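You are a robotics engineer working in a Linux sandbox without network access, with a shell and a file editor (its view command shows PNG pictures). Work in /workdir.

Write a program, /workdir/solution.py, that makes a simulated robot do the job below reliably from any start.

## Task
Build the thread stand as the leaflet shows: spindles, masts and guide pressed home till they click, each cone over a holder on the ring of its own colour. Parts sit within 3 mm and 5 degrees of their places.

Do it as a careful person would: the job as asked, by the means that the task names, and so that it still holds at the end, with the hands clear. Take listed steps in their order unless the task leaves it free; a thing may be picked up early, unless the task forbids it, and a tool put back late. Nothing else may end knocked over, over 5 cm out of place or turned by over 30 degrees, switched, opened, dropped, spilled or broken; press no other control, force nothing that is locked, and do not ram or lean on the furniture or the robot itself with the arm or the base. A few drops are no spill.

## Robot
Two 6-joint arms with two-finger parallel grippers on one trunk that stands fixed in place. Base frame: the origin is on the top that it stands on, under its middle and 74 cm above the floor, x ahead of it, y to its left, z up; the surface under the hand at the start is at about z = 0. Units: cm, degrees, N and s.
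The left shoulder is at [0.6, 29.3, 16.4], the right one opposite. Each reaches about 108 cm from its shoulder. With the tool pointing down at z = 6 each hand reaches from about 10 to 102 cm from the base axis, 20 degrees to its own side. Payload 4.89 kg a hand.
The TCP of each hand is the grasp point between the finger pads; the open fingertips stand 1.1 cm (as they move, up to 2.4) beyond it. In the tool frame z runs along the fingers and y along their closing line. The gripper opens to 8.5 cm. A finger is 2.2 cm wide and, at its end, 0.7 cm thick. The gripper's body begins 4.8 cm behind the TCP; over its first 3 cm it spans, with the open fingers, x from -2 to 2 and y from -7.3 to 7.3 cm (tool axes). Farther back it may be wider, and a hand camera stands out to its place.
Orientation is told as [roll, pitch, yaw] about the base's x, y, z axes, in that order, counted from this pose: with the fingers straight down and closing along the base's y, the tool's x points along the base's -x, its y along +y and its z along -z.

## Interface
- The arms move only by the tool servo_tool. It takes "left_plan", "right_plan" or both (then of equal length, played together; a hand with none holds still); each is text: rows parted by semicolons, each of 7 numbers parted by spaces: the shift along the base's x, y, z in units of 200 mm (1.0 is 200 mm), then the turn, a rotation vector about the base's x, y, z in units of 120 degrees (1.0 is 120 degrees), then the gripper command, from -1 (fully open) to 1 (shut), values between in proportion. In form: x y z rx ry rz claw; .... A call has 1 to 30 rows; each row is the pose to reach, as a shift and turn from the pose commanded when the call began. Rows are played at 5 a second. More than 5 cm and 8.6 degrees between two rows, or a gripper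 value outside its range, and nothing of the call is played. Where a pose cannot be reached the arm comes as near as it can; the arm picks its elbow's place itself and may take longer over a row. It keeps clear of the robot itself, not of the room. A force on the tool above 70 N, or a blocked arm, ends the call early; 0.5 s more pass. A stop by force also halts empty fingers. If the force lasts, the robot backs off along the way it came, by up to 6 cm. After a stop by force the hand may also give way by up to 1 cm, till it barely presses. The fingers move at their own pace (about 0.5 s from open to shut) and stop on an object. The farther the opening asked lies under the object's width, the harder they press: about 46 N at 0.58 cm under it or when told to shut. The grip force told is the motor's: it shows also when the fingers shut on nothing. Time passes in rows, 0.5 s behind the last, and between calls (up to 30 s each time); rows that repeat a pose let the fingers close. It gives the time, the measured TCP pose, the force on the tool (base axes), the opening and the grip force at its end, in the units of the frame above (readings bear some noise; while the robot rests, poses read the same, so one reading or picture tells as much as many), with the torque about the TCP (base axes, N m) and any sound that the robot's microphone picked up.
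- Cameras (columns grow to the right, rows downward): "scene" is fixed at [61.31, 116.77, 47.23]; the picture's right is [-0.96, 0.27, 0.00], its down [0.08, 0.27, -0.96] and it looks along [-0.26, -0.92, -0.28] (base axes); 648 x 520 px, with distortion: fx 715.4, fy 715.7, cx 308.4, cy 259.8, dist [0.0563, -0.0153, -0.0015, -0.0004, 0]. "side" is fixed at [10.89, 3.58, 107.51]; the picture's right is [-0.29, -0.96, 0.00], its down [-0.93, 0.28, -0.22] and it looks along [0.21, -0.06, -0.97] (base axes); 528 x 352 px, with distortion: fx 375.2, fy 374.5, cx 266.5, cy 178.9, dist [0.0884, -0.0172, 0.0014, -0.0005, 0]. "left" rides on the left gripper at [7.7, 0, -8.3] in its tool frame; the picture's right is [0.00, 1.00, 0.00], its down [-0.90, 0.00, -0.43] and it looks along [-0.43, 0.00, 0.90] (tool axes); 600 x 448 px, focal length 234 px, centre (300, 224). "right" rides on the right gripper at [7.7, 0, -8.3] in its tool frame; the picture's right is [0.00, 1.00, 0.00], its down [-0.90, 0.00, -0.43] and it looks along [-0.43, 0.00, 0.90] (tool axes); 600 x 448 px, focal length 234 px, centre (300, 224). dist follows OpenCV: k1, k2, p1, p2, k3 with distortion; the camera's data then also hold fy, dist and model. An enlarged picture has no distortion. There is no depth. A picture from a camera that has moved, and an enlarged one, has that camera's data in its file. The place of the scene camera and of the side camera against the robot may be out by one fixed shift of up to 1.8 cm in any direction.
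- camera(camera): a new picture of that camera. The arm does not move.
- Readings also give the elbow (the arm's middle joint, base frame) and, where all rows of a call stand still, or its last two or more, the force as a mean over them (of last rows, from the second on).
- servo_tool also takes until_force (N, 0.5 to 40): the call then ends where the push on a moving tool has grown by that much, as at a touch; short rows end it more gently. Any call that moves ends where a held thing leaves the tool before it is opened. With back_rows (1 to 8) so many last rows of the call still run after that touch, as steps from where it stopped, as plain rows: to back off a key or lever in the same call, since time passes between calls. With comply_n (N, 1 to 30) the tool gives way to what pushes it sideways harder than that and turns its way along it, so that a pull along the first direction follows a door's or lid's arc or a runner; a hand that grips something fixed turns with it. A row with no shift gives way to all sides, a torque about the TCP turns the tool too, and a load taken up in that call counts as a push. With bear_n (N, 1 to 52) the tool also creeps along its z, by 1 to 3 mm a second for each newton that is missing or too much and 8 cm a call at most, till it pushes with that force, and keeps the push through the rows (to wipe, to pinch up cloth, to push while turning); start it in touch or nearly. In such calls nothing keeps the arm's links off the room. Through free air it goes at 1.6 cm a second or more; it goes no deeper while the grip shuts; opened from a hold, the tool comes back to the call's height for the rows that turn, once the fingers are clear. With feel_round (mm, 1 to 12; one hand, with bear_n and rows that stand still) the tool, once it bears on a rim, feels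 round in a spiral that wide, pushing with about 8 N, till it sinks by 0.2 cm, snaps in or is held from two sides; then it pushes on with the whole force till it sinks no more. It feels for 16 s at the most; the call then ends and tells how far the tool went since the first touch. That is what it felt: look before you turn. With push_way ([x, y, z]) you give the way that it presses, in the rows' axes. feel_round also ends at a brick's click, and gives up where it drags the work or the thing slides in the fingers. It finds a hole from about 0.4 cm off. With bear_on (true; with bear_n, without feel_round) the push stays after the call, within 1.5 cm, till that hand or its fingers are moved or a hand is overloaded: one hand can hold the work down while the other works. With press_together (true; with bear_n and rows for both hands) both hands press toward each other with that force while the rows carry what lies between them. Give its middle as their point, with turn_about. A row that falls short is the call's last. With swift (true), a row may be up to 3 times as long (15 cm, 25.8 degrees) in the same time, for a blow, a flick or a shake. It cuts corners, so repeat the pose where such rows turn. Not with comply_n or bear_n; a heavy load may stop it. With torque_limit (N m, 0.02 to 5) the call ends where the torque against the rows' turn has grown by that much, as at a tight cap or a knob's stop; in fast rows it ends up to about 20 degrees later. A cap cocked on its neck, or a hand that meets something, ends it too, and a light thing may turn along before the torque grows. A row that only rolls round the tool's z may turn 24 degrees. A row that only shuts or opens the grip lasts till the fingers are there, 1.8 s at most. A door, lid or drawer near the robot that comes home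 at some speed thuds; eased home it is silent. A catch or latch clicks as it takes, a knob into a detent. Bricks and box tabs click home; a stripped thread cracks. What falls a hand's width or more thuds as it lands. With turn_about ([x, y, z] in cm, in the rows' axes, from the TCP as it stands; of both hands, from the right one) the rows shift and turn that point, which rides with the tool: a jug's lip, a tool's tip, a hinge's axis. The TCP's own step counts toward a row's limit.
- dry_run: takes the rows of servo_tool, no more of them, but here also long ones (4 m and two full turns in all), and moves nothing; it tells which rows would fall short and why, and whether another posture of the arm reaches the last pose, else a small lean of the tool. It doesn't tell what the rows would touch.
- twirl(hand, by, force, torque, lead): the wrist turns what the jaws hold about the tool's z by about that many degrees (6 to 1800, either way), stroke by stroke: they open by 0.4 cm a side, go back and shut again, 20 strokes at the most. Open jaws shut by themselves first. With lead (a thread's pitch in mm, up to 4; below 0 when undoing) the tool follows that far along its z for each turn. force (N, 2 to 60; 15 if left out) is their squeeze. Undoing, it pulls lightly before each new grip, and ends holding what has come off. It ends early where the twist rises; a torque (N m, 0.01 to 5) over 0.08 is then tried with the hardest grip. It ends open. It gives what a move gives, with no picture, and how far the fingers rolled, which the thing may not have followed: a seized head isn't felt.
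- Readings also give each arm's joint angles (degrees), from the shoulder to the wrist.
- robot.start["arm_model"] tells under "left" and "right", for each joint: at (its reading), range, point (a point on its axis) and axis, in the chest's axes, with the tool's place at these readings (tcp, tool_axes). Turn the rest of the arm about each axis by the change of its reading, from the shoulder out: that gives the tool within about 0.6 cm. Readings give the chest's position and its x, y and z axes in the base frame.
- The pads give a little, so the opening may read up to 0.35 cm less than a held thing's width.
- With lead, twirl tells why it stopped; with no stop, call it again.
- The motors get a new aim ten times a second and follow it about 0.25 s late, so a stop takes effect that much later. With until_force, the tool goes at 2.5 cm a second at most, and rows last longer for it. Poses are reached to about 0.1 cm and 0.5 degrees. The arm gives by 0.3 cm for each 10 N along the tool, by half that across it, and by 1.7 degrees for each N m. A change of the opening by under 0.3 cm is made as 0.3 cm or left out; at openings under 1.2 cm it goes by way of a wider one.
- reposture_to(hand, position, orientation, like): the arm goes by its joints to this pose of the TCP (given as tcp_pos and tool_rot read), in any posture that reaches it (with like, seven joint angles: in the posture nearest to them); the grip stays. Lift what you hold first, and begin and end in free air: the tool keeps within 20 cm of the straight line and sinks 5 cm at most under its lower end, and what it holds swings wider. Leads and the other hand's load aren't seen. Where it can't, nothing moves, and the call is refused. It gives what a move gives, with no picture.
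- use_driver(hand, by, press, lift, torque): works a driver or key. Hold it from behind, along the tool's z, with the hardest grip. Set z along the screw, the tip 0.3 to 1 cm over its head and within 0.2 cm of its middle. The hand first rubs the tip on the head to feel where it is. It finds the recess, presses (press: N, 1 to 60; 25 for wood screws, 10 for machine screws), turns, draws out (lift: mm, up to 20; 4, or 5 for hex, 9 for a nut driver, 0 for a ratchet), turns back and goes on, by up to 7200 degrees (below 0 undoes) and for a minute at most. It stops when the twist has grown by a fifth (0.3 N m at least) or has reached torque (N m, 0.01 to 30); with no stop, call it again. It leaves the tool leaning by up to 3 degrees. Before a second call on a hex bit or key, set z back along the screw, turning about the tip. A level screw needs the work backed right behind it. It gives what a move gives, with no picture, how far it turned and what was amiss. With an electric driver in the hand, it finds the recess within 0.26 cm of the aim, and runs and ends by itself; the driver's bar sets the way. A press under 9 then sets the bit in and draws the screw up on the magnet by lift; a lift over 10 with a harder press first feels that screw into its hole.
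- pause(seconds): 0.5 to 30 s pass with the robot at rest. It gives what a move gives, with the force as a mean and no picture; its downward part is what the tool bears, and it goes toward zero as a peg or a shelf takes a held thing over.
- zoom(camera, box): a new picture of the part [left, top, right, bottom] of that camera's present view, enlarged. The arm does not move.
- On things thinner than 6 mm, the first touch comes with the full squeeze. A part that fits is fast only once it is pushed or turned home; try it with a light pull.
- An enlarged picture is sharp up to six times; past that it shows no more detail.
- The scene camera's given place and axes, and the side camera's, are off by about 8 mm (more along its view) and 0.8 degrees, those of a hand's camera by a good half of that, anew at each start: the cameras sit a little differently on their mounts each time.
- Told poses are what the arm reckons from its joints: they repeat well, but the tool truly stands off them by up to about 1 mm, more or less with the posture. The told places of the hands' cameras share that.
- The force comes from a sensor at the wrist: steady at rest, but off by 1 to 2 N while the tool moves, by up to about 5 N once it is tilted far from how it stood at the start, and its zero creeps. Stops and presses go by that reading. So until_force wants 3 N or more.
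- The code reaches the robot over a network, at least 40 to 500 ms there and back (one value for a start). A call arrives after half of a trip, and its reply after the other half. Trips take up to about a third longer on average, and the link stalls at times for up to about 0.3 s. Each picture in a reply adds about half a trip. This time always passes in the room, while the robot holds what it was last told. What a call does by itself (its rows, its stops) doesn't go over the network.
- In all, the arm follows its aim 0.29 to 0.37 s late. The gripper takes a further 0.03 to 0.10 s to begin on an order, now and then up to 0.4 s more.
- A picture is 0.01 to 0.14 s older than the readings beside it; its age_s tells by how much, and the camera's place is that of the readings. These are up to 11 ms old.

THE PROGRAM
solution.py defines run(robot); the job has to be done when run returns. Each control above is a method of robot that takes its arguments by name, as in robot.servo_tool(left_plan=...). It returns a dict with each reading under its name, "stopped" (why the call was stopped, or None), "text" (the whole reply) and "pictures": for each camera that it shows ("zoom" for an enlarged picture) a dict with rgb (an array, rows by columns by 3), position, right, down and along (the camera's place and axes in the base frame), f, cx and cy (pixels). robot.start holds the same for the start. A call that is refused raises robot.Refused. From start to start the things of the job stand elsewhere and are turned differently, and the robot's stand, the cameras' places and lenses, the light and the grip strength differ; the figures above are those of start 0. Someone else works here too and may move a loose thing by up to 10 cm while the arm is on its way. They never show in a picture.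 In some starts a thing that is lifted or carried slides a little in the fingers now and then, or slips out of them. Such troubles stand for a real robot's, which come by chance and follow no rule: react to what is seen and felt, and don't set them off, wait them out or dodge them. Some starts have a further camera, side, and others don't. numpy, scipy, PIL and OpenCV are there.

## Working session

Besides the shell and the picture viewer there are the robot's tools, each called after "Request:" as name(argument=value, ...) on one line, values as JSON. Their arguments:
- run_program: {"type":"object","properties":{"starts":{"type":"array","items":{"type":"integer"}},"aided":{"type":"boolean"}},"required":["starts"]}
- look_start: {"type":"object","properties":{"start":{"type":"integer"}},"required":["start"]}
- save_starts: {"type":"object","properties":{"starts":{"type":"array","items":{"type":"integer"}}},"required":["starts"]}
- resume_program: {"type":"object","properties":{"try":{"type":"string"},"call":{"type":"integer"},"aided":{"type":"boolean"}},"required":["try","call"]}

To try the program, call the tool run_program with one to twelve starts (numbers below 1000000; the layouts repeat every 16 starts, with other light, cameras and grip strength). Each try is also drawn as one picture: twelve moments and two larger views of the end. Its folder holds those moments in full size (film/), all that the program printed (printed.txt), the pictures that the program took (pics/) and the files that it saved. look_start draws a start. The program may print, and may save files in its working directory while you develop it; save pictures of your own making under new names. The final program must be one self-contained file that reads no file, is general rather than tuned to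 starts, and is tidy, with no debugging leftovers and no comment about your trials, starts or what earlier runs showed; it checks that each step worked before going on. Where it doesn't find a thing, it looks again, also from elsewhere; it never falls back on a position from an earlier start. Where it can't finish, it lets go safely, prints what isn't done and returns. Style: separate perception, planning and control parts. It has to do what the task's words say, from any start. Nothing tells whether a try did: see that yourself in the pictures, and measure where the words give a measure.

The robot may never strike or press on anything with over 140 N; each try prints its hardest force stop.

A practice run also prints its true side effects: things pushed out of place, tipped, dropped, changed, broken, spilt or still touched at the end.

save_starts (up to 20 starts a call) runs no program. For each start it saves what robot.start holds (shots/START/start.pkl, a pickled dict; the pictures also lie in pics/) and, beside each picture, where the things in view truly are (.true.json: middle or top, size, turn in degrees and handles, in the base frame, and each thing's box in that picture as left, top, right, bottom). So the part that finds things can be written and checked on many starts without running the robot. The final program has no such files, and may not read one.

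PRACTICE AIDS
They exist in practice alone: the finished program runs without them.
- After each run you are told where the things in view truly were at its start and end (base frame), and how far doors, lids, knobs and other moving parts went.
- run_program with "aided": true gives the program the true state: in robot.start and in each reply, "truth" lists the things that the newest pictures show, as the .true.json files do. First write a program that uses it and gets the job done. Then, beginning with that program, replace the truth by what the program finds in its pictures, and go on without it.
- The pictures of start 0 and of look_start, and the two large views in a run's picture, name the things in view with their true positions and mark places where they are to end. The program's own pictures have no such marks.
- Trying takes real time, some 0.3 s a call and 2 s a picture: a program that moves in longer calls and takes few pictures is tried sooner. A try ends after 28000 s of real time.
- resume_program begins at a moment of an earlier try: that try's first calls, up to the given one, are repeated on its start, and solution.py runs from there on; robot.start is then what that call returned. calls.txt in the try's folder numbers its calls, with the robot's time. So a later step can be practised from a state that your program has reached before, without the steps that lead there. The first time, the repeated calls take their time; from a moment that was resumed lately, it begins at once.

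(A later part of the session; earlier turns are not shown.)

Request:
run_program(starts=[0,1,2,3,4,5,6,7], aided=true)

```text
start 0: the program ran to its end; ended at 366 s after 263 calls; force stops 0; side effects: stand holder2 is still touched; picture: runs/008_start0/film.png
truly, at the start (base frame, cm): thread stand base middle [26.5, -4.4, 1.8], turned -23.0 degrees; cone holder middle [8.4, -21.3, 1.8], turned 81.0 degrees; thread cone middle [44.0, -7.1, 5.1], turned 35.0 degrees; cone holder middle [28.7, -33.5, 2.6], turned 144.0 degrees; thread cone middle [38.9, 40.0, 5.6], turned 120.0 degrees; cone holder middle [18.8, -41.6, 2.2], turned 33.0 degrees; thread cone middle [35.7, 21.4, 5.9], turned 170.0 degrees; cone holder middle [27.2, -45.8, 2.6], turned 110.0 degrees; thread cone middle [53.4, 23.3, 5.6], turned -102.0 degrees; spindle middle [34.5, -24.6, 4.9], turned 90.0 degrees; spindle middle [34.5, -31.2, 4.9], turned 90.0 degrees; spindle middle [34.5, -37.8, 4.9], turned 90.0 degrees; spindle middle [34.5, -44.4, 4.9], turned 90.0 degrees; thick mast middle [44.0, -29.0, 7.0], turned -90.0 degrees; thin mast middle [44.0, -40.0, 6.7], turned -90.0 degrees; thread guide middle [8.1, 23.0, 1.6], turned -91.0 degrees
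truly, at the end (base frame, cm): thread stand base middle [26.5, -4.4, 1.8], turned -22.0 degrees; cone holder middle [29.0, -10.7, 4.4], turned 0.0 degrees; thread cone middle [44.0, -7.1, 5.1], turned 35.0 degrees; cone holder middle [23.9, 1.8, 4.4], turned 150.0 degrees; thread cone middle [38.9, 40.0, 5.6], turned 120.0 degrees; cone holder middle [18.8, -41.6, 6.8], turned 34.0 degrees; thread cone middle [35.7, 21.4, 5.9], turned 170.0 degrees; cone holder middle [20.2, -7.0, 4.4], turned -149.0 degrees; thread cone middle [53.4, 23.3, 5.6], turned -102.0 degrees; spindle middle [23.8, 1.9, 5.5], turned 80.0 degrees; spindle middle [29.1, -10.7, 5.5], turned 102.0 degrees; spindle middle [32.7, -1.8, 5.5], turned 102.0 degrees; spindle middle [20.2, -7.0, 5.5], turned 124.0 degrees; thick mast middle [44.0, -29.0, 7.0], turned -90.0 degrees; thin mast middle [44.0, -40.0, 6.7], turned -90.0 degrees; thread guide middle [8.1, 23.0, 1.6], turned -91.0 degrees
NOT SEEN SEATED
cone holder on the blue ring: the right arm fell short of a pose
cone holder on the blue ring: the right arm fell short of a pose
cone holder on the blue ring: the right arm fell short of a pose
cone holder on the blue ring: the right arm fell short of a pose
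cone holder on the blue ring: the right arm fell short of a pose
cone holder on the blue ring: the right arm fell short of a pose
cone holder on the blue ring: the right arm fell short of a pose
cone holder on the blue ring: the right arm fell short of a pose
Stopped: the cone holder on the blue ring could not be set.
END calls 263 t 366.4 real 509

start 1: the program ran to its end; ended at 998 s after 839 calls; force stops 0; side effects: none; picture: runs/008_start1/film.png
truly, at the start (base frame, cm): thread stand base middle [27.7, 0.9, 1.8], turned -77.0 degrees; cone holder middle [28.9, -15.5, 2.6], turned -34.0 degrees; thread cone middle [39.9, 17.9, 5.9], turned -37.0 degrees; cone holder middle [26.8, -27.6, 2.6], turned 85.0 degrees; thread cone middle [34.5, 45.3, 5.6], turned -60.0 degrees; cone holder middle [18.5, -31.6, 2.3], turned -109.0 degrees; thread cone middle [38.9, 29.1, 5.9], turned -37.0 degrees; cone holder middle [18.4, -18.1, 2.3], turned -18.0 degrees; thread cone middle [45.6, 40.5, 5.9], turned 91.0 degrees; spindle middle [33.8, -19.3, 4.9], turned 90.0 degrees; spindle middle [33.8, -25.9, 4.9], turned 90.0 degrees; spindle middle [33.9, -32.5, 4.9], turned 90.0 degrees; spindle middle [33.9, -39.1, 4.9], turned 90.0 degrees; thick mast middle [43.3, -23.7, 7.0], turned -90.0 degrees; thin mast middle [43.4, -34.7, 6.7], turned -90.0 degrees; thread guide middle [11.4, 26.9, 1.6], turned 28.0 degrees
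truly, at the end (base frame, cm): thread stand base middle [27.6, 0.8, 1.8], turned -77.0 degrees; cone holder middle [31.2, 6.6, 4.4], turned -68.0 degrees; thread cone middle [39.9, 17.9, 5.9], turned -37.0 degrees; cone holder middle [21.9, 4.4, 4.4], turned 81.0 degrees; thread cone middle [34.5, 45.3, 5.6], turned -60.0 degrees; cone holder middle [24.0, -4.9, 4.4], turned 52.0 degrees; thread cone middle [38.9, 29.1, 5.9], turned -37.0 degrees; cone holder middle [32.2, -9.1, 1.6], turned -57.0 degrees; thread cone middle [45.6, 40.5, 5.9], turned 91.0 degrees; spindle middle [31.2, 6.6, 5.5], turned 61.0 degrees; spindle middle [21.9, 4.4, 5.5], turned 71.0 degrees; spindle middle [33.4, -2.7, 5.5], turned 93.0 degrees; spindle middle [24.1, -4.9, 5.5], turned 102.0 degrees; thick mast middle [43.3, -23.7, 7.0], turned -90.0 degrees; thin mast middle [43.4, -34.7, 6.7], turned -90.0 degrees; thread guide middle [11.4, 26.9, 1.6], turned 28.0 degrees
NOT SEEN SEATED
cone holder on the yellow ring: the part has slipped from the fingers
cone holder on the blue ring: it is nowhere to be seen
cone holder on the blue ring: it is nowhere to be seen
cone holder on the blue ring: it is nowhere to be seen
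cone holder on the blue ring: it is nowhere to be seen
cone holder on the blue ring: it is nowhere to be seen
cone holder on the blue ring: it is nowhere to be seen
cone holder on the blue ring: it is nowhere to be seen
cone holder on the blue ring: it is nowhere to be seen
Stopped: the cone holder on the blue ring could not be set.
END calls 839 t 997.4 real 1262

start 2: the program ran to its end; ended at 1529 s after 903 calls; force stops 0; side effects: none; picture: runs/008_start2/film.png
truly, at the start (base frame, cm): thread stand base middle [26.7, -0.4, 1.8], turned 0.0 degrees; cone holder middle [19.6, -13.2, 2.2], turned -127.0 degrees; thread cone middle [45.1, 7.0, 5.1], turned -102.0 degrees; cone holder middle [28.8, -25.6, 2.6], turned -156.0 degrees; thread cone middle [31.7, 41.4, 5.9], turned 71.0 degrees; cone holder middle [23.3, -31.0, 2.6], turned -91.0 degrees; thread cone middle [44.5, 42.6, 5.9], turned 62.0 degrees; cone holder middle [7.1, -16.8, 1.8], turned -33.0 degrees; thread cone middle [53.1, 34.3, 5.7], turned -91.0 degrees; spindle middle [34.5, -19.6, 4.9], turned 90.0 degrees; spindle middle [34.5, -26.2, 4.9], turned 90.0 degrees; spindle middle [34.5, -32.8, 4.9], turned 90.0 degrees; spindle middle [34.5, -39.4, 4.9], turned 90.0 degrees; thick mast middle [44.0, -24.0, 7.0], turned -90.0 degrees; thin mast middle [44.0, -35.0, 6.7], turned -90.0 degrees; thread guide middle [8.3, 24.3, 1.6], turned -170.0 degrees
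truly, at the end (base frame, cm): thread stand base middle [26.7, -0.4, 1.8], turned 0.0 degrees; cone holder middle [21.9, 4.4, 4.4], turned 128.0 degrees; thread cone middle [21.9, -5.3, 6.5], turned -52.0 degrees; cone holder middle [31.4, 4.4, 4.4], turned -172.0 degrees; thread cone middle [31.5, -5.0, 6.5], turned 9.0 degrees; cone holder middle [31.6, -5.1, 4.4], turned -86.0 degrees; thread cone middle [31.4, 4.4, 6.5], turned 43.0 degrees; cone holder middle [21.9, -5.2, 4.4], turned -80.0 degrees; thread cone middle [21.8, 4.4, 6.5], turned -105.0 degrees; spindle middle [31.4, 4.5, 5.5], turned 77.0 degrees; spindle middle [21.9, -5.2, 5.5], turned 71.0 degrees; spindle middle [21.8, 4.4, 5.5], turned 91.0 degrees; spindle middle [31.5, -5.1, 5.5], turned 122.0 degrees; thick mast middle [26.7, -0.4, 7.6], turned -90.0 degrees; thin mast middle [26.7, -0.4, 17.3], turned -89.0 degrees; thread guide middle [8.3, 24.3, 1.6], turned -170.0 degrees
NOT SEEN SEATED
thin mast: the right arm fell short of a pose
thin mast: it is no longer where it was seen
thin mast: it is nowhere to be seen
thin mast: it is nowhere to be seen
thin mast: it is nowhere to be seen
thin mast: it is nowhere to be seen
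thin mast: it is nowhere to be seen
thin mast: it is nowhere to be seen
Stopped: the thin mast could not be set.
END calls 903 t 1529.1 real 1837

start 3: the program ran to its end; ended at 241 s after 170 calls; force stops 0; side effects: none; picture: runs/008_start3/film.png
truly, at the start (base frame, cm): thread stand base middle [28.4, 4.1, 1.8], turned 142.0 degrees; cone holder middle [23.0, -11.5, 2.6], turned -170.0 degrees; thread cone middle [45.6, 24.8, 5.9], turned -6.0 degrees; cone holder middle [16.7, -19.8, 1.8], turned 168.0 degrees; thread cone middle [34.3, 35.8, 5.9], turned -13.0 degrees; cone holder middle [24.2, -26.3, 2.6], turned -143.0 degrees; thread cone middle [45.1, 48.8, 5.9], turned -109.0 degrees; cone holder middle [18.6, -34.8, 2.2], turned 37.0 degrees; thread cone middle [44.2, 34.9, 5.9], turned 7.0 degrees; spindle middle [34.5, -14.6, 4.9], turned 90.0 degrees; spindle middle [34.5, -21.2, 4.9], turned 90.0 degrees; spindle middle [34.5, -27.8, 4.9], turned 90.0 degrees; spindle middle [34.5, -34.4, 4.9], turned 90.0 degrees; thick mast middle [44.0, -19.0, 7.0], turned -90.0 degrees; thin mast middle [44.0, -30.0, 6.7], turned -90.0 degrees; thread guide middle [21.1, 37.8, 2.4], turned 171.0 degrees
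truly, at the end (base frame, cm): thread stand base middle [28.4, 4.1, 1.8], turned 142.0 degrees; cone holder middle [23.0, -11.5, 2.6], turned -170.0 degrees; thread cone middle [45.6, 24.8, 5.9], turned -6.0 degrees; cone holder middle [16.7, -19.8, 1.8], turned 168.0 degrees; thread cone middle [34.3, 35.8, 5.9], turned -13.0 degrees; cone holder middle [24.2, -26.3, 2.6], turned -143.0 degrees; thread cone middle [45.1, 48.8, 5.9], turned -109.0 degrees; cone holder middle [18.6, -34.8, 2.2], turned 37.0 degrees; thread cone middle [44.2, 34.9, 5.9], turned 7.0 degrees; spindle middle [27.6, 10.9, 5.5], turned 69.0 degrees; spindle middle [21.6, 3.3, 5.5], turned 74.0 degrees; spindle middle [29.1, -2.6, 5.5], turned 102.0 degrees; spindle middle [34.9, 4.7, 5.6], turned 85.0 degrees; thick mast middle [44.0, -19.0, 7.0], turned -90.0 degrees; thin mast middle [44.0, -30.0, 6.7], turned -90.0 degrees; thread guide middle [21.1, 37.8, 2.4], turned 171.0 degrees
spindle on the green ring: it is no longer where it was seen
spindle on the red ring: it cannot be made out in the fingers
Stopped: the part has slipped from the fingers.
END calls 170 t 241.0 real 322

start 4: the program ran to its end; ended at 680 s after 475 calls; force stops 0; side effects: none; picture: runs/008_start4/film.png
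truly, at the start (base frame, cm): thread stand base middle [40.6, -1.3, 1.8], turned 5.0 degrees; cone holder middle [7.9, -27.1, 1.8], turned 124.0 degrees; thread cone middle [43.7, 15.0, 5.9], turned 62.0 degrees; cone holder middle [29.6, -32.7, 2.6], turned -164.0 degrees; thread cone middle [39.0, 34.7, 5.9], turned -35.0 degrees; cone holder middle [17.6, -31.3, 1.8], turned -111.0 degrees; thread cone middle [47.7, 40.3, 5.9], turned -101.0 degrees; cone holder middle [20.4, -12.8, 2.2], turned -162.0 degrees; thread cone middle [44.6, 25.9, 5.9], turned -89.0 degrees; spindle middle [34.5, -19.6, 4.9], turned 90.0 degrees; spindle middle [34.5, -26.2, 4.9], turned 90.0 degrees; spindle middle [34.5, -32.8, 4.9], turned 90.0 degrees; spindle middle [34.5, -39.4, 4.9], turned 90.0 degrees; thick mast middle [44.0, -24.0, 7.0], turned -90.0 degrees; thin mast middle [44.0, -35.0, 6.7], turned -90.0 degrees; thread guide middle [11.7, 26.0, 1.6], turned -62.0 degrees
truly, at the end (base frame, cm): thread stand base middle [40.6, -1.3, 1.8], turned 5.0 degrees; thread cone middle [36.2, -6.5, 6.5], turned 110.0 degrees; cone holder middle [45.8, -5.7, 4.4], turned -178.0 degrees; thread cone middle [45.8, -5.6, 6.5], turned -58.0 degrees; cone holder middle [35.4, 3.1, 4.4], turned -3.0 degrees; thread cone middle [45.0, 3.9, 6.5], turned -109.0 degrees; cone holder middle [44.9, 3.9, 4.4], turned 113.0 degrees; thread cone middle [35.4, 3.0, 6.5], turned -83.0 degrees; spindle middle [45.0, 3.9, 5.5], turned 70.0 degrees; spindle middle [35.4, 3.1, 5.5], turned 83.0 degrees; spindle middle [45.7, -5.7, 5.5], turned 105.0 degrees; spindle middle [36.2, -6.5, 5.5], turned 113.0 degrees; thick mast middle [40.6, -1.3, 7.6], turned -84.0 degrees; thin mast middle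 [40.6, -1.3, 17.3], turned -85.0 degrees; thread guide middle [40.6, -1.3, 23.4], turned -175.0 degrees; parts board middle [34.8, 29.1, 0.4], turned -93.0 degrees
cone holder on the blue ring: it is no longer where it was seen
cone on the red ring: it is no longer where it was seen
The thread stand is built.
END calls 475 t 680.2 real 945

start 5: the program ran to its end; ended at 658 s after 467 calls; force stops 0; side effects: none; picture: runs/008_start5/film.png
truly, at the start (base frame, cm): thread stand base middle [33.0, 0.8, 1.8], turned -84.0 degrees; cone holder middle [22.4, -12.6, 1.8], turned 165.0 degrees; thread cone middle [47.5, 16.5, 5.9], turned 1.0 degrees; cone holder middle [17.8, -25.4, 1.8], turned -1.0 degrees; thread cone middle [40.7, 33.8, 5.9], turned -59.0 degrees; cone holder middle [23.8, -29.9, 2.6], turned -112.0 degrees; thread cone middle [43.6, 44.6, 5.6], turned -18.0 degrees; cone holder middle [23.0, -40.4, 2.6], turned -152.0 degrees; thread cone middle [46.1, 24.8, 5.9], turned 72.0 degrees; spindle middle [34.5, -19.6, 4.9], turned 90.0 degrees; spindle middle [34.5, -26.2, 4.9], turned 90.0 degrees; spindle middle [34.5, -32.8, 4.9], turned 90.0 degrees; spindle middle [34.5, -39.4, 4.9], turned 90.0 degrees; thick mast middle [44.0, -24.0, 7.0], turned -90.0 degrees; thin mast middle [44.0, -35.0, 6.7], turned -90.0 degrees; thread guide middle [23.9, 35.1, 2.4], turned -122.0 degrees
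truly, at the end (base frame, cm): thread stand base middle [32.9, 0.8, 1.8], turned -84.0 degrees; cone holder middle [37.1, 6.1, 4.4], turned 128.0 degrees; thread cone middle [27.6, 5.0, 6.5], turned 3.0 degrees; cone holder middle [28.6, -4.4, 4.4], turned -40.0 degrees; thread cone middle [28.7, -4.5, 6.5], turned -38.0 degrees; cone holder middle [27.7, 5.1, 4.4], turned -63.0 degrees; thread cone middle [38.3, -3.5, 6.5], turned -120.0 degrees; cone holder middle [38.2, -3.5, 4.4], turned 167.0 degrees; thread cone middle [37.0, 6.0, 6.5], turned 147.0 degrees; spindle middle [37.2, 6.1, 5.5], turned 68.0 degrees; spindle middle [27.7, 5.1, 5.5], turned 81.0 degrees; spindle middle [38.2, -3.5, 5.5], turned 98.0 degrees; spindle middle [28.7, -4.5, 5.5], turned 107.0 degrees; thick mast middle [32.9, 0.8, 7.6], turned -85.0 degrees; thin mast middle [32.9, 0.8, 17.3], turned -84.0 degrees; thread guide middle [32.9, 0.8, 23.4], turned -84.0 degrees
NOT SEEN SEATED
cone on the green ring: the part has slipped from the fingers
The thread stand is built.
END calls 467 t 658.3 real 945

start 6: the program ran to its end; ended at 1039 s after 705 calls; force stops 0; side effects: none; picture: runs/008_start6/film.png
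truly, at the start (base frame, cm): thread stand base middle [36.8, -0.1, 1.8], turned 36.0 degrees; cone holder middle [22.1, -18.4, 2.6], turned -143.0 degrees; thread cone middle [36.0, 18.5, 5.9], turned 90.0 degrees; cone holder middle [26.8, -29.2, 2.6], turned -125.0 degrees; thread cone middle [41.6, 44.7, 5.7], turned 29.0 degrees; cone holder middle [17.5, -31.7, 2.2], turned -123.0 degrees; thread cone middle [53.2, 35.4, 5.7], turned 53.0 degrees; cone holder middle [20.4, -39.9, 2.6], turned -70.0 degrees; thread cone middle [48.3, 25.1, 5.9], turned 6.0 degrees; spindle middle [34.1, -22.6, 4.9], turned 85.0 degrees; spindle middle [33.5, -29.2, 4.9], turned 85.0 degrees; spindle middle [33.0, -35.7, 4.9], turned 85.0 degrees; spindle middle [32.4, -42.3, 4.9], turned 85.0 degrees; thick mast middle [43.2, -27.8, 7.0], turned -95.0 degrees; thin mast middle [42.3, -38.7, 6.7], turned -95.0 degrees; thread guide middle [19.7, 28.3, 2.2], turned -112.0 degrees
truly, at the end (base frame, cm): thread stand base middle [36.8, -0.1, 1.8], turned 36.0 degrees; cone holder middle [37.9, 6.6, 4.4], turned -164.0 degrees; thread cone middle [38.5, 25.0, 3.1], turned 170.0 degrees; cone holder middle [30.0, 0.9, 4.4], turned -121.0 degrees; thread cone middle [41.6, 44.7, 5.7], turned 29.0 degrees; cone holder middle [43.5, -1.2, 4.4], turned 26.0 degrees; thread cone middle [37.9, 6.5, 6.5], turned 102.0 degrees; cone holder middle [35.7, -6.8, 4.4], turned -93.0 degrees; thread cone middle [30.0, 0.9, 6.5], turned 11.0 degrees; spindle middle [37.9, 6.6, 5.5], turned 75.0 degrees; spindle middle [35.7, -6.8, 5.5], turned 91.0 degrees; spindle middle [30.1, 1.0, 5.5], turned 95.0 degrees; spindle middle [43.5, -1.2, 5.5], turned 121.0 degrees; thick mast middle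 [36.8, -0.1, 7.6], turned -55.0 degrees; thin mast middle [42.3, -38.7, 6.7], turned -95.0 degrees; thread guide middle [19.7, 28.3, 2.2], turned -112.0 degrees
cone on the red ring: the part has slipped from the fingers
cone on the red ring: the part has slipped from the fingers
cone on the red ring: it is nowhere to be seen
cone on the red ring: it is nowhere to be seen
cone on the red ring: it is nowhere to be seen
cone on the red ring: it is nowhere to be seen
cone on the red ring: it is nowhere to be seen
cone on the red ring: it is nowhere to be seen
Stopped: the cone on the red ring could not be set.
END calls 705 t 1038.7 real 1349

start 7: the program ran to its end; ended at 756 s after 448 calls; force stops 0; side effects: none; picture: runs/008_start7/film.png
truly, at the start (base frame, cm): thread stand base middle [25.4, 1.1, 1.8], turned 87.0 degrees; cone holder middle [3.6, -18.6, 1.8], turned -42.0 degrees; thread cone middle [31.5, 19.1, 5.9], turned -92.0 degrees; cone holder middle [25.4, -21.7, 2.6], turned 102.0 degrees; thread cone middle [32.1, 47.6, 5.9], turned -45.0 degrees; cone holder middle [21.4, -31.9, 2.6], turned -76.0 degrees; thread cone middle [42.3, 37.9, 5.9], turned 169.0 degrees; cone holder middle [0.1, -28.0, 1.8], turned -167.0 degrees; thread cone middle [39.5, 28.8, 5.9], turned 90.0 degrees; spindle middle [29.5, -14.6, 4.9], turned 90.0 degrees; spindle middle [29.5, -21.2, 4.9], turned 90.0 degrees; spindle middle [29.5, -27.8, 4.9], turned 90.0 degrees; spindle middle [29.5, -34.4, 4.9], turned 90.0 degrees; thick mast middle [39.0, -19.0, 7.0], turned -90.0 degrees; thin mast middle [39.0, -30.0, 6.7], turned -90.0 degrees; thread guide middle [18.6, 30.6, 2.4], turned -80.0 degrees
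truly, at the end (base frame, cm): thread stand base middle [25.4, 1.1, 1.8], turned 87.0 degrees; cone holder middle [30.0, -3.9, 4.4], turned -104.0 degrees; thread cone middle [30.0, -3.9, 6.5], turned -77.0 degrees; cone holder middle [20.8, 6.1, 4.4], turned 81.0 degrees; thread cone middle [30.3, 5.6, 6.5], turned -73.0 degrees; cone holder middle [20.3, -3.5, 4.4], turned -126.0 degrees; thread cone middle [20.8, 6.1, 6.5], turned 154.0 degrees; cone holder middle [30.4, 5.6, 4.4], turned 132.0 degrees; thread cone middle [20.4, -3.5, 6.5], turned 103.0 degrees; spindle middle [20.8, 6.1, 5.5], turned 67.0 degrees; spindle middle [20.4, -3.5, 5.5], turned 83.0 degrees; spindle middle [30.0, -3.9, 5.5], turned 86.0 degrees; spindle middle [30.4, 5.7, 5.5], turned 103.0 degrees; thick mast middle [25.4, 1.1, 7.6], turned -94.0 degrees; thin mast middle [25.4, 1.1, 17.3], turned -92.0 degrees; thread guide middle [25.4, 1.1, 23.4], turned -2.0 degrees
NOT SEEN SEATED
guide: it does not go onto its seat
The thread stand is built.
END calls 448 t 756.0 real 1114
```

```bash
cd /workdir && wc -l src/* dev/* && cat src/a_head.py src/b_models.py
```

```text
      98 src/a_head.py
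     286 src/b_models.py
     291 src/c_perception.py
     355 src/d_planning.py
     174 src/e_control.py
     273 src/f_job.py
    8239 dev/a.png
    9938 dev/b.png
   10020 dev/c.png
      80 dev/debug_tail.py
      93 dev/eng0.py
      23 dev/ev.py
    7177 dev/g1.png
    4158 dev/g2.png
    3852 dev/g3.png
    8301 dev/g4.png
    8074 dev/g5.png
    7613 dev/g_base.png
      23 dev/geo.py
      26 dev/geo2.py
      29 dev/geo3.py
      32 dev/lib0.py
       4 dev/mk.sh
      12 dev/mont.py
       0 dev/mt0.pkl
      14 dev/s1.py
      24 dev/t1.py
      16 dev/t2.py
      32 dev/t3.py
      13 dev/tail_survey.py
   69270 total
"""Builds the thread stand in the leaflet's order.

Spindles, cone holders, thick mast, cones, thin mast, guide. Each part is found
with the hand cameras by fitting an edge model, taken by the arm that reaches it
best, measured again in the fingers, set on its seat and checked there.

Lengths are in cm, angles in degrees, forces in N. A pose is a 4 x 4 matrix. A
part's own frame has its origin under its foot and z along its axis. A set of
balls is an array with rows (x, y, z, radius).
"""
from collections import Counter
from dataclasses import dataclass
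from itertools import chain, product

import cv2
import numpy as np
from numpy.linalg import inv, norm
from scipy.spatial.distance import cdist
from scipy.spatial.transform import Rotation


# =============================================================================
# Geometry
# =============================================================================

AHEAD, LEFT, UP = np.eye(3)
TOOL_DOWN = np.diag([-1.0, 1.0, -1.0])
NO_BALLS = np.zeros((0, 4))


def unit(vectors):
    return vectors / np.maximum(norm(vectors, axis=-1, keepdims=True), 1e-9)


def turn(axis, degrees=1.0):
    """Rotation matrix for the rotation vector axis * degrees."""
    return cv2.Rodrigues(np.radians(degrees) * np.asarray(axis, float))[0]


def turn_vector(axes):
    return Rotation.from_matrix(axes).as_rotvec(degrees=True)


def angle_between(a, b):
    return np.degrees(np.arccos(np.clip(a @ b, -1.0, 1.0)))


def make_pose(position=(0, 0, 0), axes=np.eye(3)):
    pose = np.eye(4)
    pose[:3, :3], pose[:3, 3] = axes, position
    return pose


def place(pose, points):
    return np.asarray(points) @ pose[:3, :3].T + pose[:3, 3]


def place_balls(pose, balls):
    return np.column_stack([place(pose, balls[:, :3]), balls[:, 3]])


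def shifted(pose, shift):
    return make_pose(pose[:3, 3] + shift, pose[:3, :3])


def twisted(pose, twist, pivot):
    """The pose turned about a point by twist[3:] and shifted by twist[:3]."""
    axes = turn(twist[3:])
    return make_pose(pivot + twist[:3] - axes @ pivot, axes) @ pose


def twist_between(start, end, pivot):
    change = end @ inv(start)
    return np.concatenate([place(change, pivot) - pivot, turn_vector(change[:3, :3])])


def levelled(pose):
    """The pose set flat on the bench."""
    return make_pose(pose[:3, 3] * (1, 1, 0), turn(UP, np.degrees(np.arctan2(pose[1, 0], pose[0, 0]))))


def is_near(pose, other, shift, degrees):
    twist = twist_between(pose, other, pose[:3, 3])
    return norm(twist[:3]) < shift and norm(twist[3:]) < degrees


def ball_chain(start, end, radius, count):
    points = start + np.outer(np.arange(count) / (count - 1), np.subtract(end, start))
    return np.column_stack([points, np.full(count, radius)])


def gap(balls, others):
    """Least free space between two sets of balls."""
    if not len(balls) or not len(others):
        return np.inf
    return (cdist(balls[:, :3], others[:, :3]) - balls[:, 3:] - others[:, 3]).min()


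# =============================================================================
# What the things look like
# =============================================================================

HIDDEN, OUTLINE, CREASE = range(3)   # a rim shows never, in the outline, or whenever in view
COLOUR_HUES = {"red": (335, 374), "yellow": (30, 62), "green": (75, 165), "blue": (205, 255)}


def circle(radius, z, centre=(0, 0), count=40):
    angles = np.arange(count) * 2 * np.pi / count
    return np.column_stack([centre[0] + radius * np.cos(angles),
                            centre[1] + radius * np.sin(angles), np.full(count, z)])


def square(half, z, rounding):
    corner = circle(rounding, z, (half - rounding, half - rounding), 12)[:4]
    return np.vstack([corner @ turn(UP, 90 * k).T for k in range(4)])


class Shape:
    """Edge model of a rigid thing, made of convex solids and of lines on their end faces.

    An edge sample holds a point, its tangent and the normals of the two faces that
    meet there. Its shade is 1 if the inner side is the darker one, 0 if either may be.
    """

    def __init__(self):
        self.samples = np.zeros((0, 4, 3))
        self.crease = np.zeros(0, bool)
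        self.shade = np.zeros(0)
        self.solids = []
        self.corners = np.zeros((0, 3))

    def _add(self, samples, crease, shade):
        self.samples = np.concatenate([self.samples, samples])
        self.crease = np.concatenate([self.crease, np.broadcast_to(crease, len(samples))])
        self.shade = np.concatenate([self.shade, np.broadcast_to(shade, len(samples))])

    def _add_rim(self, loop, walls, cap, crease, shade, spacing):
        sides = np.roll(loop, -1, axis=0) - loop
        ends = np.cumsum(norm(sides, axis=1))
        along = np.arange(spacing / 2, ends[-1], spacing)
        index = np.searchsorted(ends, along)
        tangents = unit(sides[index])
        points = loop[index] + sides[index] - tangents * (ends[index] - along)[:, None]
        caps = np.broadcast_to(cap, points.shape)
        self._add(np.stack([points, tangents, walls[index], caps], axis=1), crease, shade)

    def solid(self, low, high, rims=(OUTLINE, OUTLINE), shade=0, spacing=0.25):
        """Adds the convex solid between two loops."""
        walls = unit(np.cross(np.roll(low, -1, axis=0) - low, high - low))
        axis = unit(high.mean(axis=0) - low.mean(axis=0))
        for loop, cap, rim in ((low, -axis, rims[0]), (high, axis, rims[1])):
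            if rim != HIDDEN:
                self._add_rim(loop, walls, cap, rim == CREASE, shade, spacing)
        count = round(norm(high[0] - low[0]) / spacing)
        for k in range(count):
            points = low + (high - low) * (k + 0.5) / count
            self._add(np.stack([points, unit(high - low), walls, np.roll(walls, 1, axis=0)], axis=1),
                      False, shade)
        self.solids.append((np.vstack([walls, axis, -axis]),
                            np.append((walls * low).sum(axis=1), [axis @ high[0], -axis @ low[0]])))
        self.corners = np.vstack([self.corners, low, high])
        return self

    def line(self, loop, shade=1, spacing=0.25, face=UP):
        """Adds a closed line on an end face: a printed ring or the mouth of a hole."""
        self._add_rim(loop, np.broadcast_to(face, loop.shape), face, True, shade * face[2], spacing)
        return self

    def join(self, other, pose, with_edges=True):
        """Adds another shape that stands at this pose."""
        if with_edges:
            samples = other.samples @ pose[:3, :3].T
            samples[:, 0] += pose[:3, 3]
            self._add(samples, other.crease, other.shade)
        for normals, offsets in other.solids:
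            normals = normals @ pose[:3, :3].T
            self.solids.append((normals, offsets + normals @ pose[:3, 3]))
        self.corners = np.vstack([self.corners, place(pose, other.corners)])
        return self

    def edges(self, eye):
        """Points, tangents, outward directions and shades of the edges that an eye sees."""
        facing = np.einsum("nfk,nk->nf", self.samples[:, 2:], eye - self.samples[:, 0]) > 0
        index = np.flatnonzero(np.where(self.crease, facing.any(axis=1), facing[:, 0] != facing[:, 1]))
        for normals, offsets in self.solids:
            start = self.samples[index, 0] + 0.01 * self.samples[index, 2:].sum(axis=1)
            slope = (eye - start) @ normals.T + 1e-12
            crossing = (offsets - start @ normals.T) / slope
            enters = np.where(slope < 0, crossing, 0).max(axis=1, initial=0)
            leaves = np.where(slope > 0, crossing, 1).min(axis=1, initial=1)
            index = index[enters >= leaves]
        points, tangents, walls, caps = self.samples[index].transpose(1, 0, 2)
        outward = np.where(facing[index].all(axis=1)[:, None], caps, walls + caps)
        flat = (walls == caps).all(axis=1)
        outward[flat] = np.cross(tangents[flat], caps[flat])
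        return points, tangents, outward, self.shade[index]


RING_CENTRES = np.array([[4.8, 4.8, 0], [-4.8, 4.8, 0], [-4.8, -4.8, 0], [4.8, -4.8, 0]])
PLATE_TOP, MAT_TOP = 1.4, 0.8


def base_shape():
    shape = Shape()
    for centre in RING_CENTRES:
        shape.line(circle(3.19, PLATE_TOP, centre), spacing=0.35)
        shape.solid(circle(1.0, PLATE_TOP, centre, 20), circle(1.0, 2.5, centre, 20), spacing=0.5)
    shape.solid(square(1.32, PLATE_TOP, 0.3), square(1.32, 3.5, 0.3), (HIDDEN, HIDDEN), spacing=9)
    shape.line(square(0.93, 3.6, 0.02), spacing=0.5)
    shape.corners = np.vstack([shape.corners, square(8.6, 0, 2.0)])
    return shape


def spindle_shape():
    return (Shape()
            .solid(circle(0.3, 0), circle(0.4, 0.12), spacing=0.08)
            .solid(circle(0.4, 0.12), circle(0.4, 6.6), (HIDDEN, HIDDEN))
            .solid(circle(0.402, 6.6), circle(0.402, 7.0), (CREASE, CREASE), 1, 0.07)
            .solid(circle(0.4, 7.0), circle(0.4, 8.05), (HIDDEN, HIDDEN), spacing=0.15)
            .solid(circle(0.4, 8.05), circle(0.31, 8.2), (HIDDEN, CREASE), spacing=0.09))


def holder_shape():
    return (Shape().solid(circle(1.8, 0), circle(1.3, 3.6), shade=1, spacing=0.15)
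            .line(circle(1.3, 3.6), shade=0, spacing=0.4)
            .line(circle(0.46, 3.6), shade=0, spacing=0.08)
            .line(circle(0.6, 0), shade=0, spacing=0.1, face=-UP))


def thick_mast_shape():
    return (Shape()
            .solid(square(0.7, 0, 0.05), square(0.8, 0.12, 0.1), spacing=0.1)
            .solid(square(0.8, 0.12, 0.1), square(0.8, 10.0, 0.1), (HIDDEN, HIDDEN), spacing=0.3)
            .solid(square(1.1, 10.0, 0.2), square(1.1, 12.4, 0.2), shade=1, spacing=0.12)
            .line(square(0.66, 12.4, 0.02), spacing=0.25))


def thin_mast_shape():
    return (Shape()
            .solid(square(0.5, 0, 0.05), square(0.6, 0.12, 0.1), spacing=0.1)
            .solid(square(0.6, 0.12, 0.1), square(0.6, 9.8, 0.1), (HIDDEN, HIDDEN), spacing=0.3)
            .solid(square(0.8, 9.8, 0.2), square(0.8, 10.4, 0.2), (CREASE, CREASE), spacing=0.1)
            .solid(square(0.4, 10.4, 0.08), square(0.4, 11.6, 0.08), (HIDDEN, HIDDEN), spacing=0.15)
            .solid(square(0.4, 11.6, 0.08), square(0.3, 11.8, 0.05), spacing=0.12))


def cone_shape():
    return (Shape()
            .solid(circle(2.8, 0), circle(2.8, 0.25))
            .solid(circle(2.7, 0.65), circle(1.9, 8.86))
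            .solid(circle(1.9, 8.86), circle(1.3, 9.0), (HIDDEN, HIDDEN), spacing=9)
            .solid(circle(1.25, 9.0), circle(1.07, 10.2), (CREASE, OUTLINE), spacing=0.15)
            .line(circle(0.83, 10.2), spacing=0.15))


def guide_shape():
    shape = (Shape()
             .solid(square(1.2, 0, 0.3), square(1.2, 2.92, 0.3), spacing=0.15)
             .solid(square(1.2, 2.92, 0.3), square(1.02, 3.14, 0.2), (HIDDEN, OUTLINE), spacing=0.15))
    for centre in RING_CENTRES:
        shape.solid(circle(0.58, 1.02, centre, 16), circle(0.58, 1.24, centre, 16), (HIDDEN, CREASE),
                    spacing=0.15)
        shape.line(circle(0.245, 1.24, centre, 16), shade=0, spacing=0.2)
        spoke = make_pose(1.12 * UP, np.column_stack([np.cross(UP, unit(centre)), UP, unit(centre)]))
        shape.solid(place(spoke, circle(0.13, 1.7, count=12)), place(spoke, circle(0.13, 6.2, count=12)),
                    (HIDDEN, HIDDEN), spacing=0.6)
    return shape


def axis_balls(*heights_and_radii):
    return np.array([(0, 0, z, radius) for z, radius in heights_and_radii], float)


def stances(tilts, spins=(0,)):
    """Orientations with each (tilt, number of directions) and each spin about the own axis."""
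    return [turn(UP, 360 * k / count) @ turn(LEFT, tilt) @ turn(UP, spin)
            for tilt, count in tilts for k in range(count) for spin in spins]


@dataclass(frozen=True, eq=False)
class Cue:
    """A spot by which a thing catches the eye, and how the thing may rest if it is there."""
    height: float          # of the spot, on the thing's axis
    stances: list
    slack: float           # how far off the spot's middle may be seen
    tone: tuple = None     # weights on log red, green and blue that make the spot bright
    radius: float = 0.0
    surround: float = 0.0
    in_cup: Shape = None   # its look together with the cup that it stands in
    floor: float = 0.5     # loose parts rest on the bench or on a thin mat


@dataclass(frozen=True, eq=False)
class Kind:
    name: str
    shape: Shape
    balls: np.ndarray
    standing: Cue
    fallen: Cue = None
    is_round: bool = False
    grip: float = 0.0    # height on its axis down to which the fingertips reach
    width: float = 0.0   # between the pads
    gape: float = 0.0    # opening with which the fingers pass it
    mouth: float = 0.0   # height of its foot when it first can meet its seat
    home: float = 0.0    # height of its foot when it sits
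    clicks: bool = False

    @property
    def length(self):
        return self.shape.corners[:, 2].max()

    @property
    def middle(self):
        return self.length / 2 * UP


DARK, WHITE, WOODEN = (-0.33, -0.33, -0.33), (-0.3, 0, 1.2), (1, 0, -1)
IN_CUP = [(0, 1), (4, 8), (8, 14), (12, 20)]

BASE = Kind(
    "base", base_shape(),
    np.array([(x, y, 0, 2.8) for x, y in product((-6.3, -3.2, 0, 3.2, 6.3), repeat=2)] + [(0, 0, 2.4, 1.9)]),
    Cue(PLATE_TOP, stances([(0, 1)], range(0, 90, 3)), 5.0, floor=0.0))
SPINDLE = Kind(
    "spindle", spindle_shape(), ball_chain(0.4 * UP, 7.8 * UP, 0.55, 12),
    Cue(0.8, stances(IN_CUP + [(16, 26)]), 0.5, WOODEN, 0.8, 2.2,
        spindle_shape().solid(circle(1.0, 0), circle(1.0, 1.2), spacing=0.3), MAT_TOP),
    Cue(6.8, stances([(90, 90), (80, 72), (100, 72)]), 0.8, DARK, 0.2, 0.8),
    is_round=True, grip=4.8, width=0.8, gape=3.2, mouth=2.6, home=1.4, clicks=True)
HOLDER = Kind(
    "cone holder", holder_shape(), axis_balls((1.0, 2.0), (2.6, 1.6)),
    Cue(1.8, stances([(0, 1), (10, 6), (20, 12)]), 1.6, DARK, 1.3, 3.2),
    Cue(1.8, stances([(98, 36), (80, 24), (115, 24), (180, 1), (165, 8)]), 1.6, DARK, 1.3, 3.2),
    is_round=True, grip=1.3, width=3.2, gape=5.6, mouth=9.6, home=2.6)
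THICK_MAST = Kind(
    "thick mast", thick_mast_shape(), np.vstack([ball_chain(0.9 * UP, 9 * UP, 1.15, 7), axis_balls((11.2, 1.7))]),
    Cue(0.8, stances(IN_CUP, range(0, 90, 18)), 1.1, WOODEN, 1.2, 2.8,
        thick_mast_shape().solid(square(1.36, 0, 0.3), square(1.36, 1.6, 0.3), spacing=0.4), MAT_TOP),
    Cue(11.2, stances([(88, 120), (78, 72), (98, 72)]), 1.2, DARK, 0.9, 2.6),
    grip=9.1, width=2.2, gape=4.6, mouth=3.6, home=1.4, clicks=True)
CONE = Kind(
    "cone", cone_shape(), axis_balls((1.3, 3.0), (3.5, 2.6), (5.7, 2.4), (7.8, 2.2), (9.2, 1.4)),
    Cue(4.4, stances([(0, 1), (6, 6), (12, 12), (18, 18)]), 1.8),
    Cue(4.4, stances([(95, 60), (84, 40), (106, 40)]), 1.8),
    is_round=True, grip=5.3, width=4.4, gape=7.4, mouth=9.6, home=1.4)
THIN_MAST = Kind(
    "thin mast", thin_mast_shape(), np.vstack([ball_chain(0.7 * UP, 11.1 * UP, 0.9, 10), axis_balls((10.1, 1.15))]),
    Cue(0.8, stances(IN_CUP, range(0, 90, 18)), 1.0, WOODEN, 1.2, 2.8,
        thin_mast_shape().solid(square(1.16, 0, 0.3), square(1.16, 1.6, 0.3), spacing=0.4), MAT_TOP),
    Cue(10.1, stances([(89, 120), (79, 72), (99, 72)]), 1.0, WHITE, 0.5, 1.6),
    grip=7.8, width=1.6, gape=4.0, mouth=13.8, home=11.4, clicks=True)
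GUIDE = Kind(
    "guide", guide_shape(),
    np.vstack([axis_balls((1.6, 1.9))]
              + [ball_chain(0.4 * centre + 1.1 * UP, centre + 1.1 * UP, 0.65, 5) for centre in RING_CENTRES]),
    Cue(2.4, stances([(0, 1), (14, 8)], range(0, 90, 4)), 1.2, WHITE, 0.9, 2.8),
    grip=1.4, width=2.4, gape=4.6, mouth=23.2, home=21.8, clicks=True)

LEAFLET_ORDER = (SPINDLE, HOLDER, THICK_MAST, CONE, THIN_MAST, GUIDE)
SEARCH_ORDER = (SPINDLE, CONE, THICK_MAST, THIN_MAST, HOLDER, GUIDE)
ON_RINGS = (SPINDLE, HOLDER, CONE)


@dataclass(eq=False)
class Part:
    """A thing and where it is."""
    kind: Kind
    pose: np.ndarray
    colour: str = None
    in_cup: Shape = None

    @property
    def middle(self):
        return place(self.pose, self.kind.middle)

    @property
    def balls(self):
        return place_balls(self.pose, self.kind.balls)

    @property
    def corners(self):
        return place(self.pose, self.kind.shape.corners)
```

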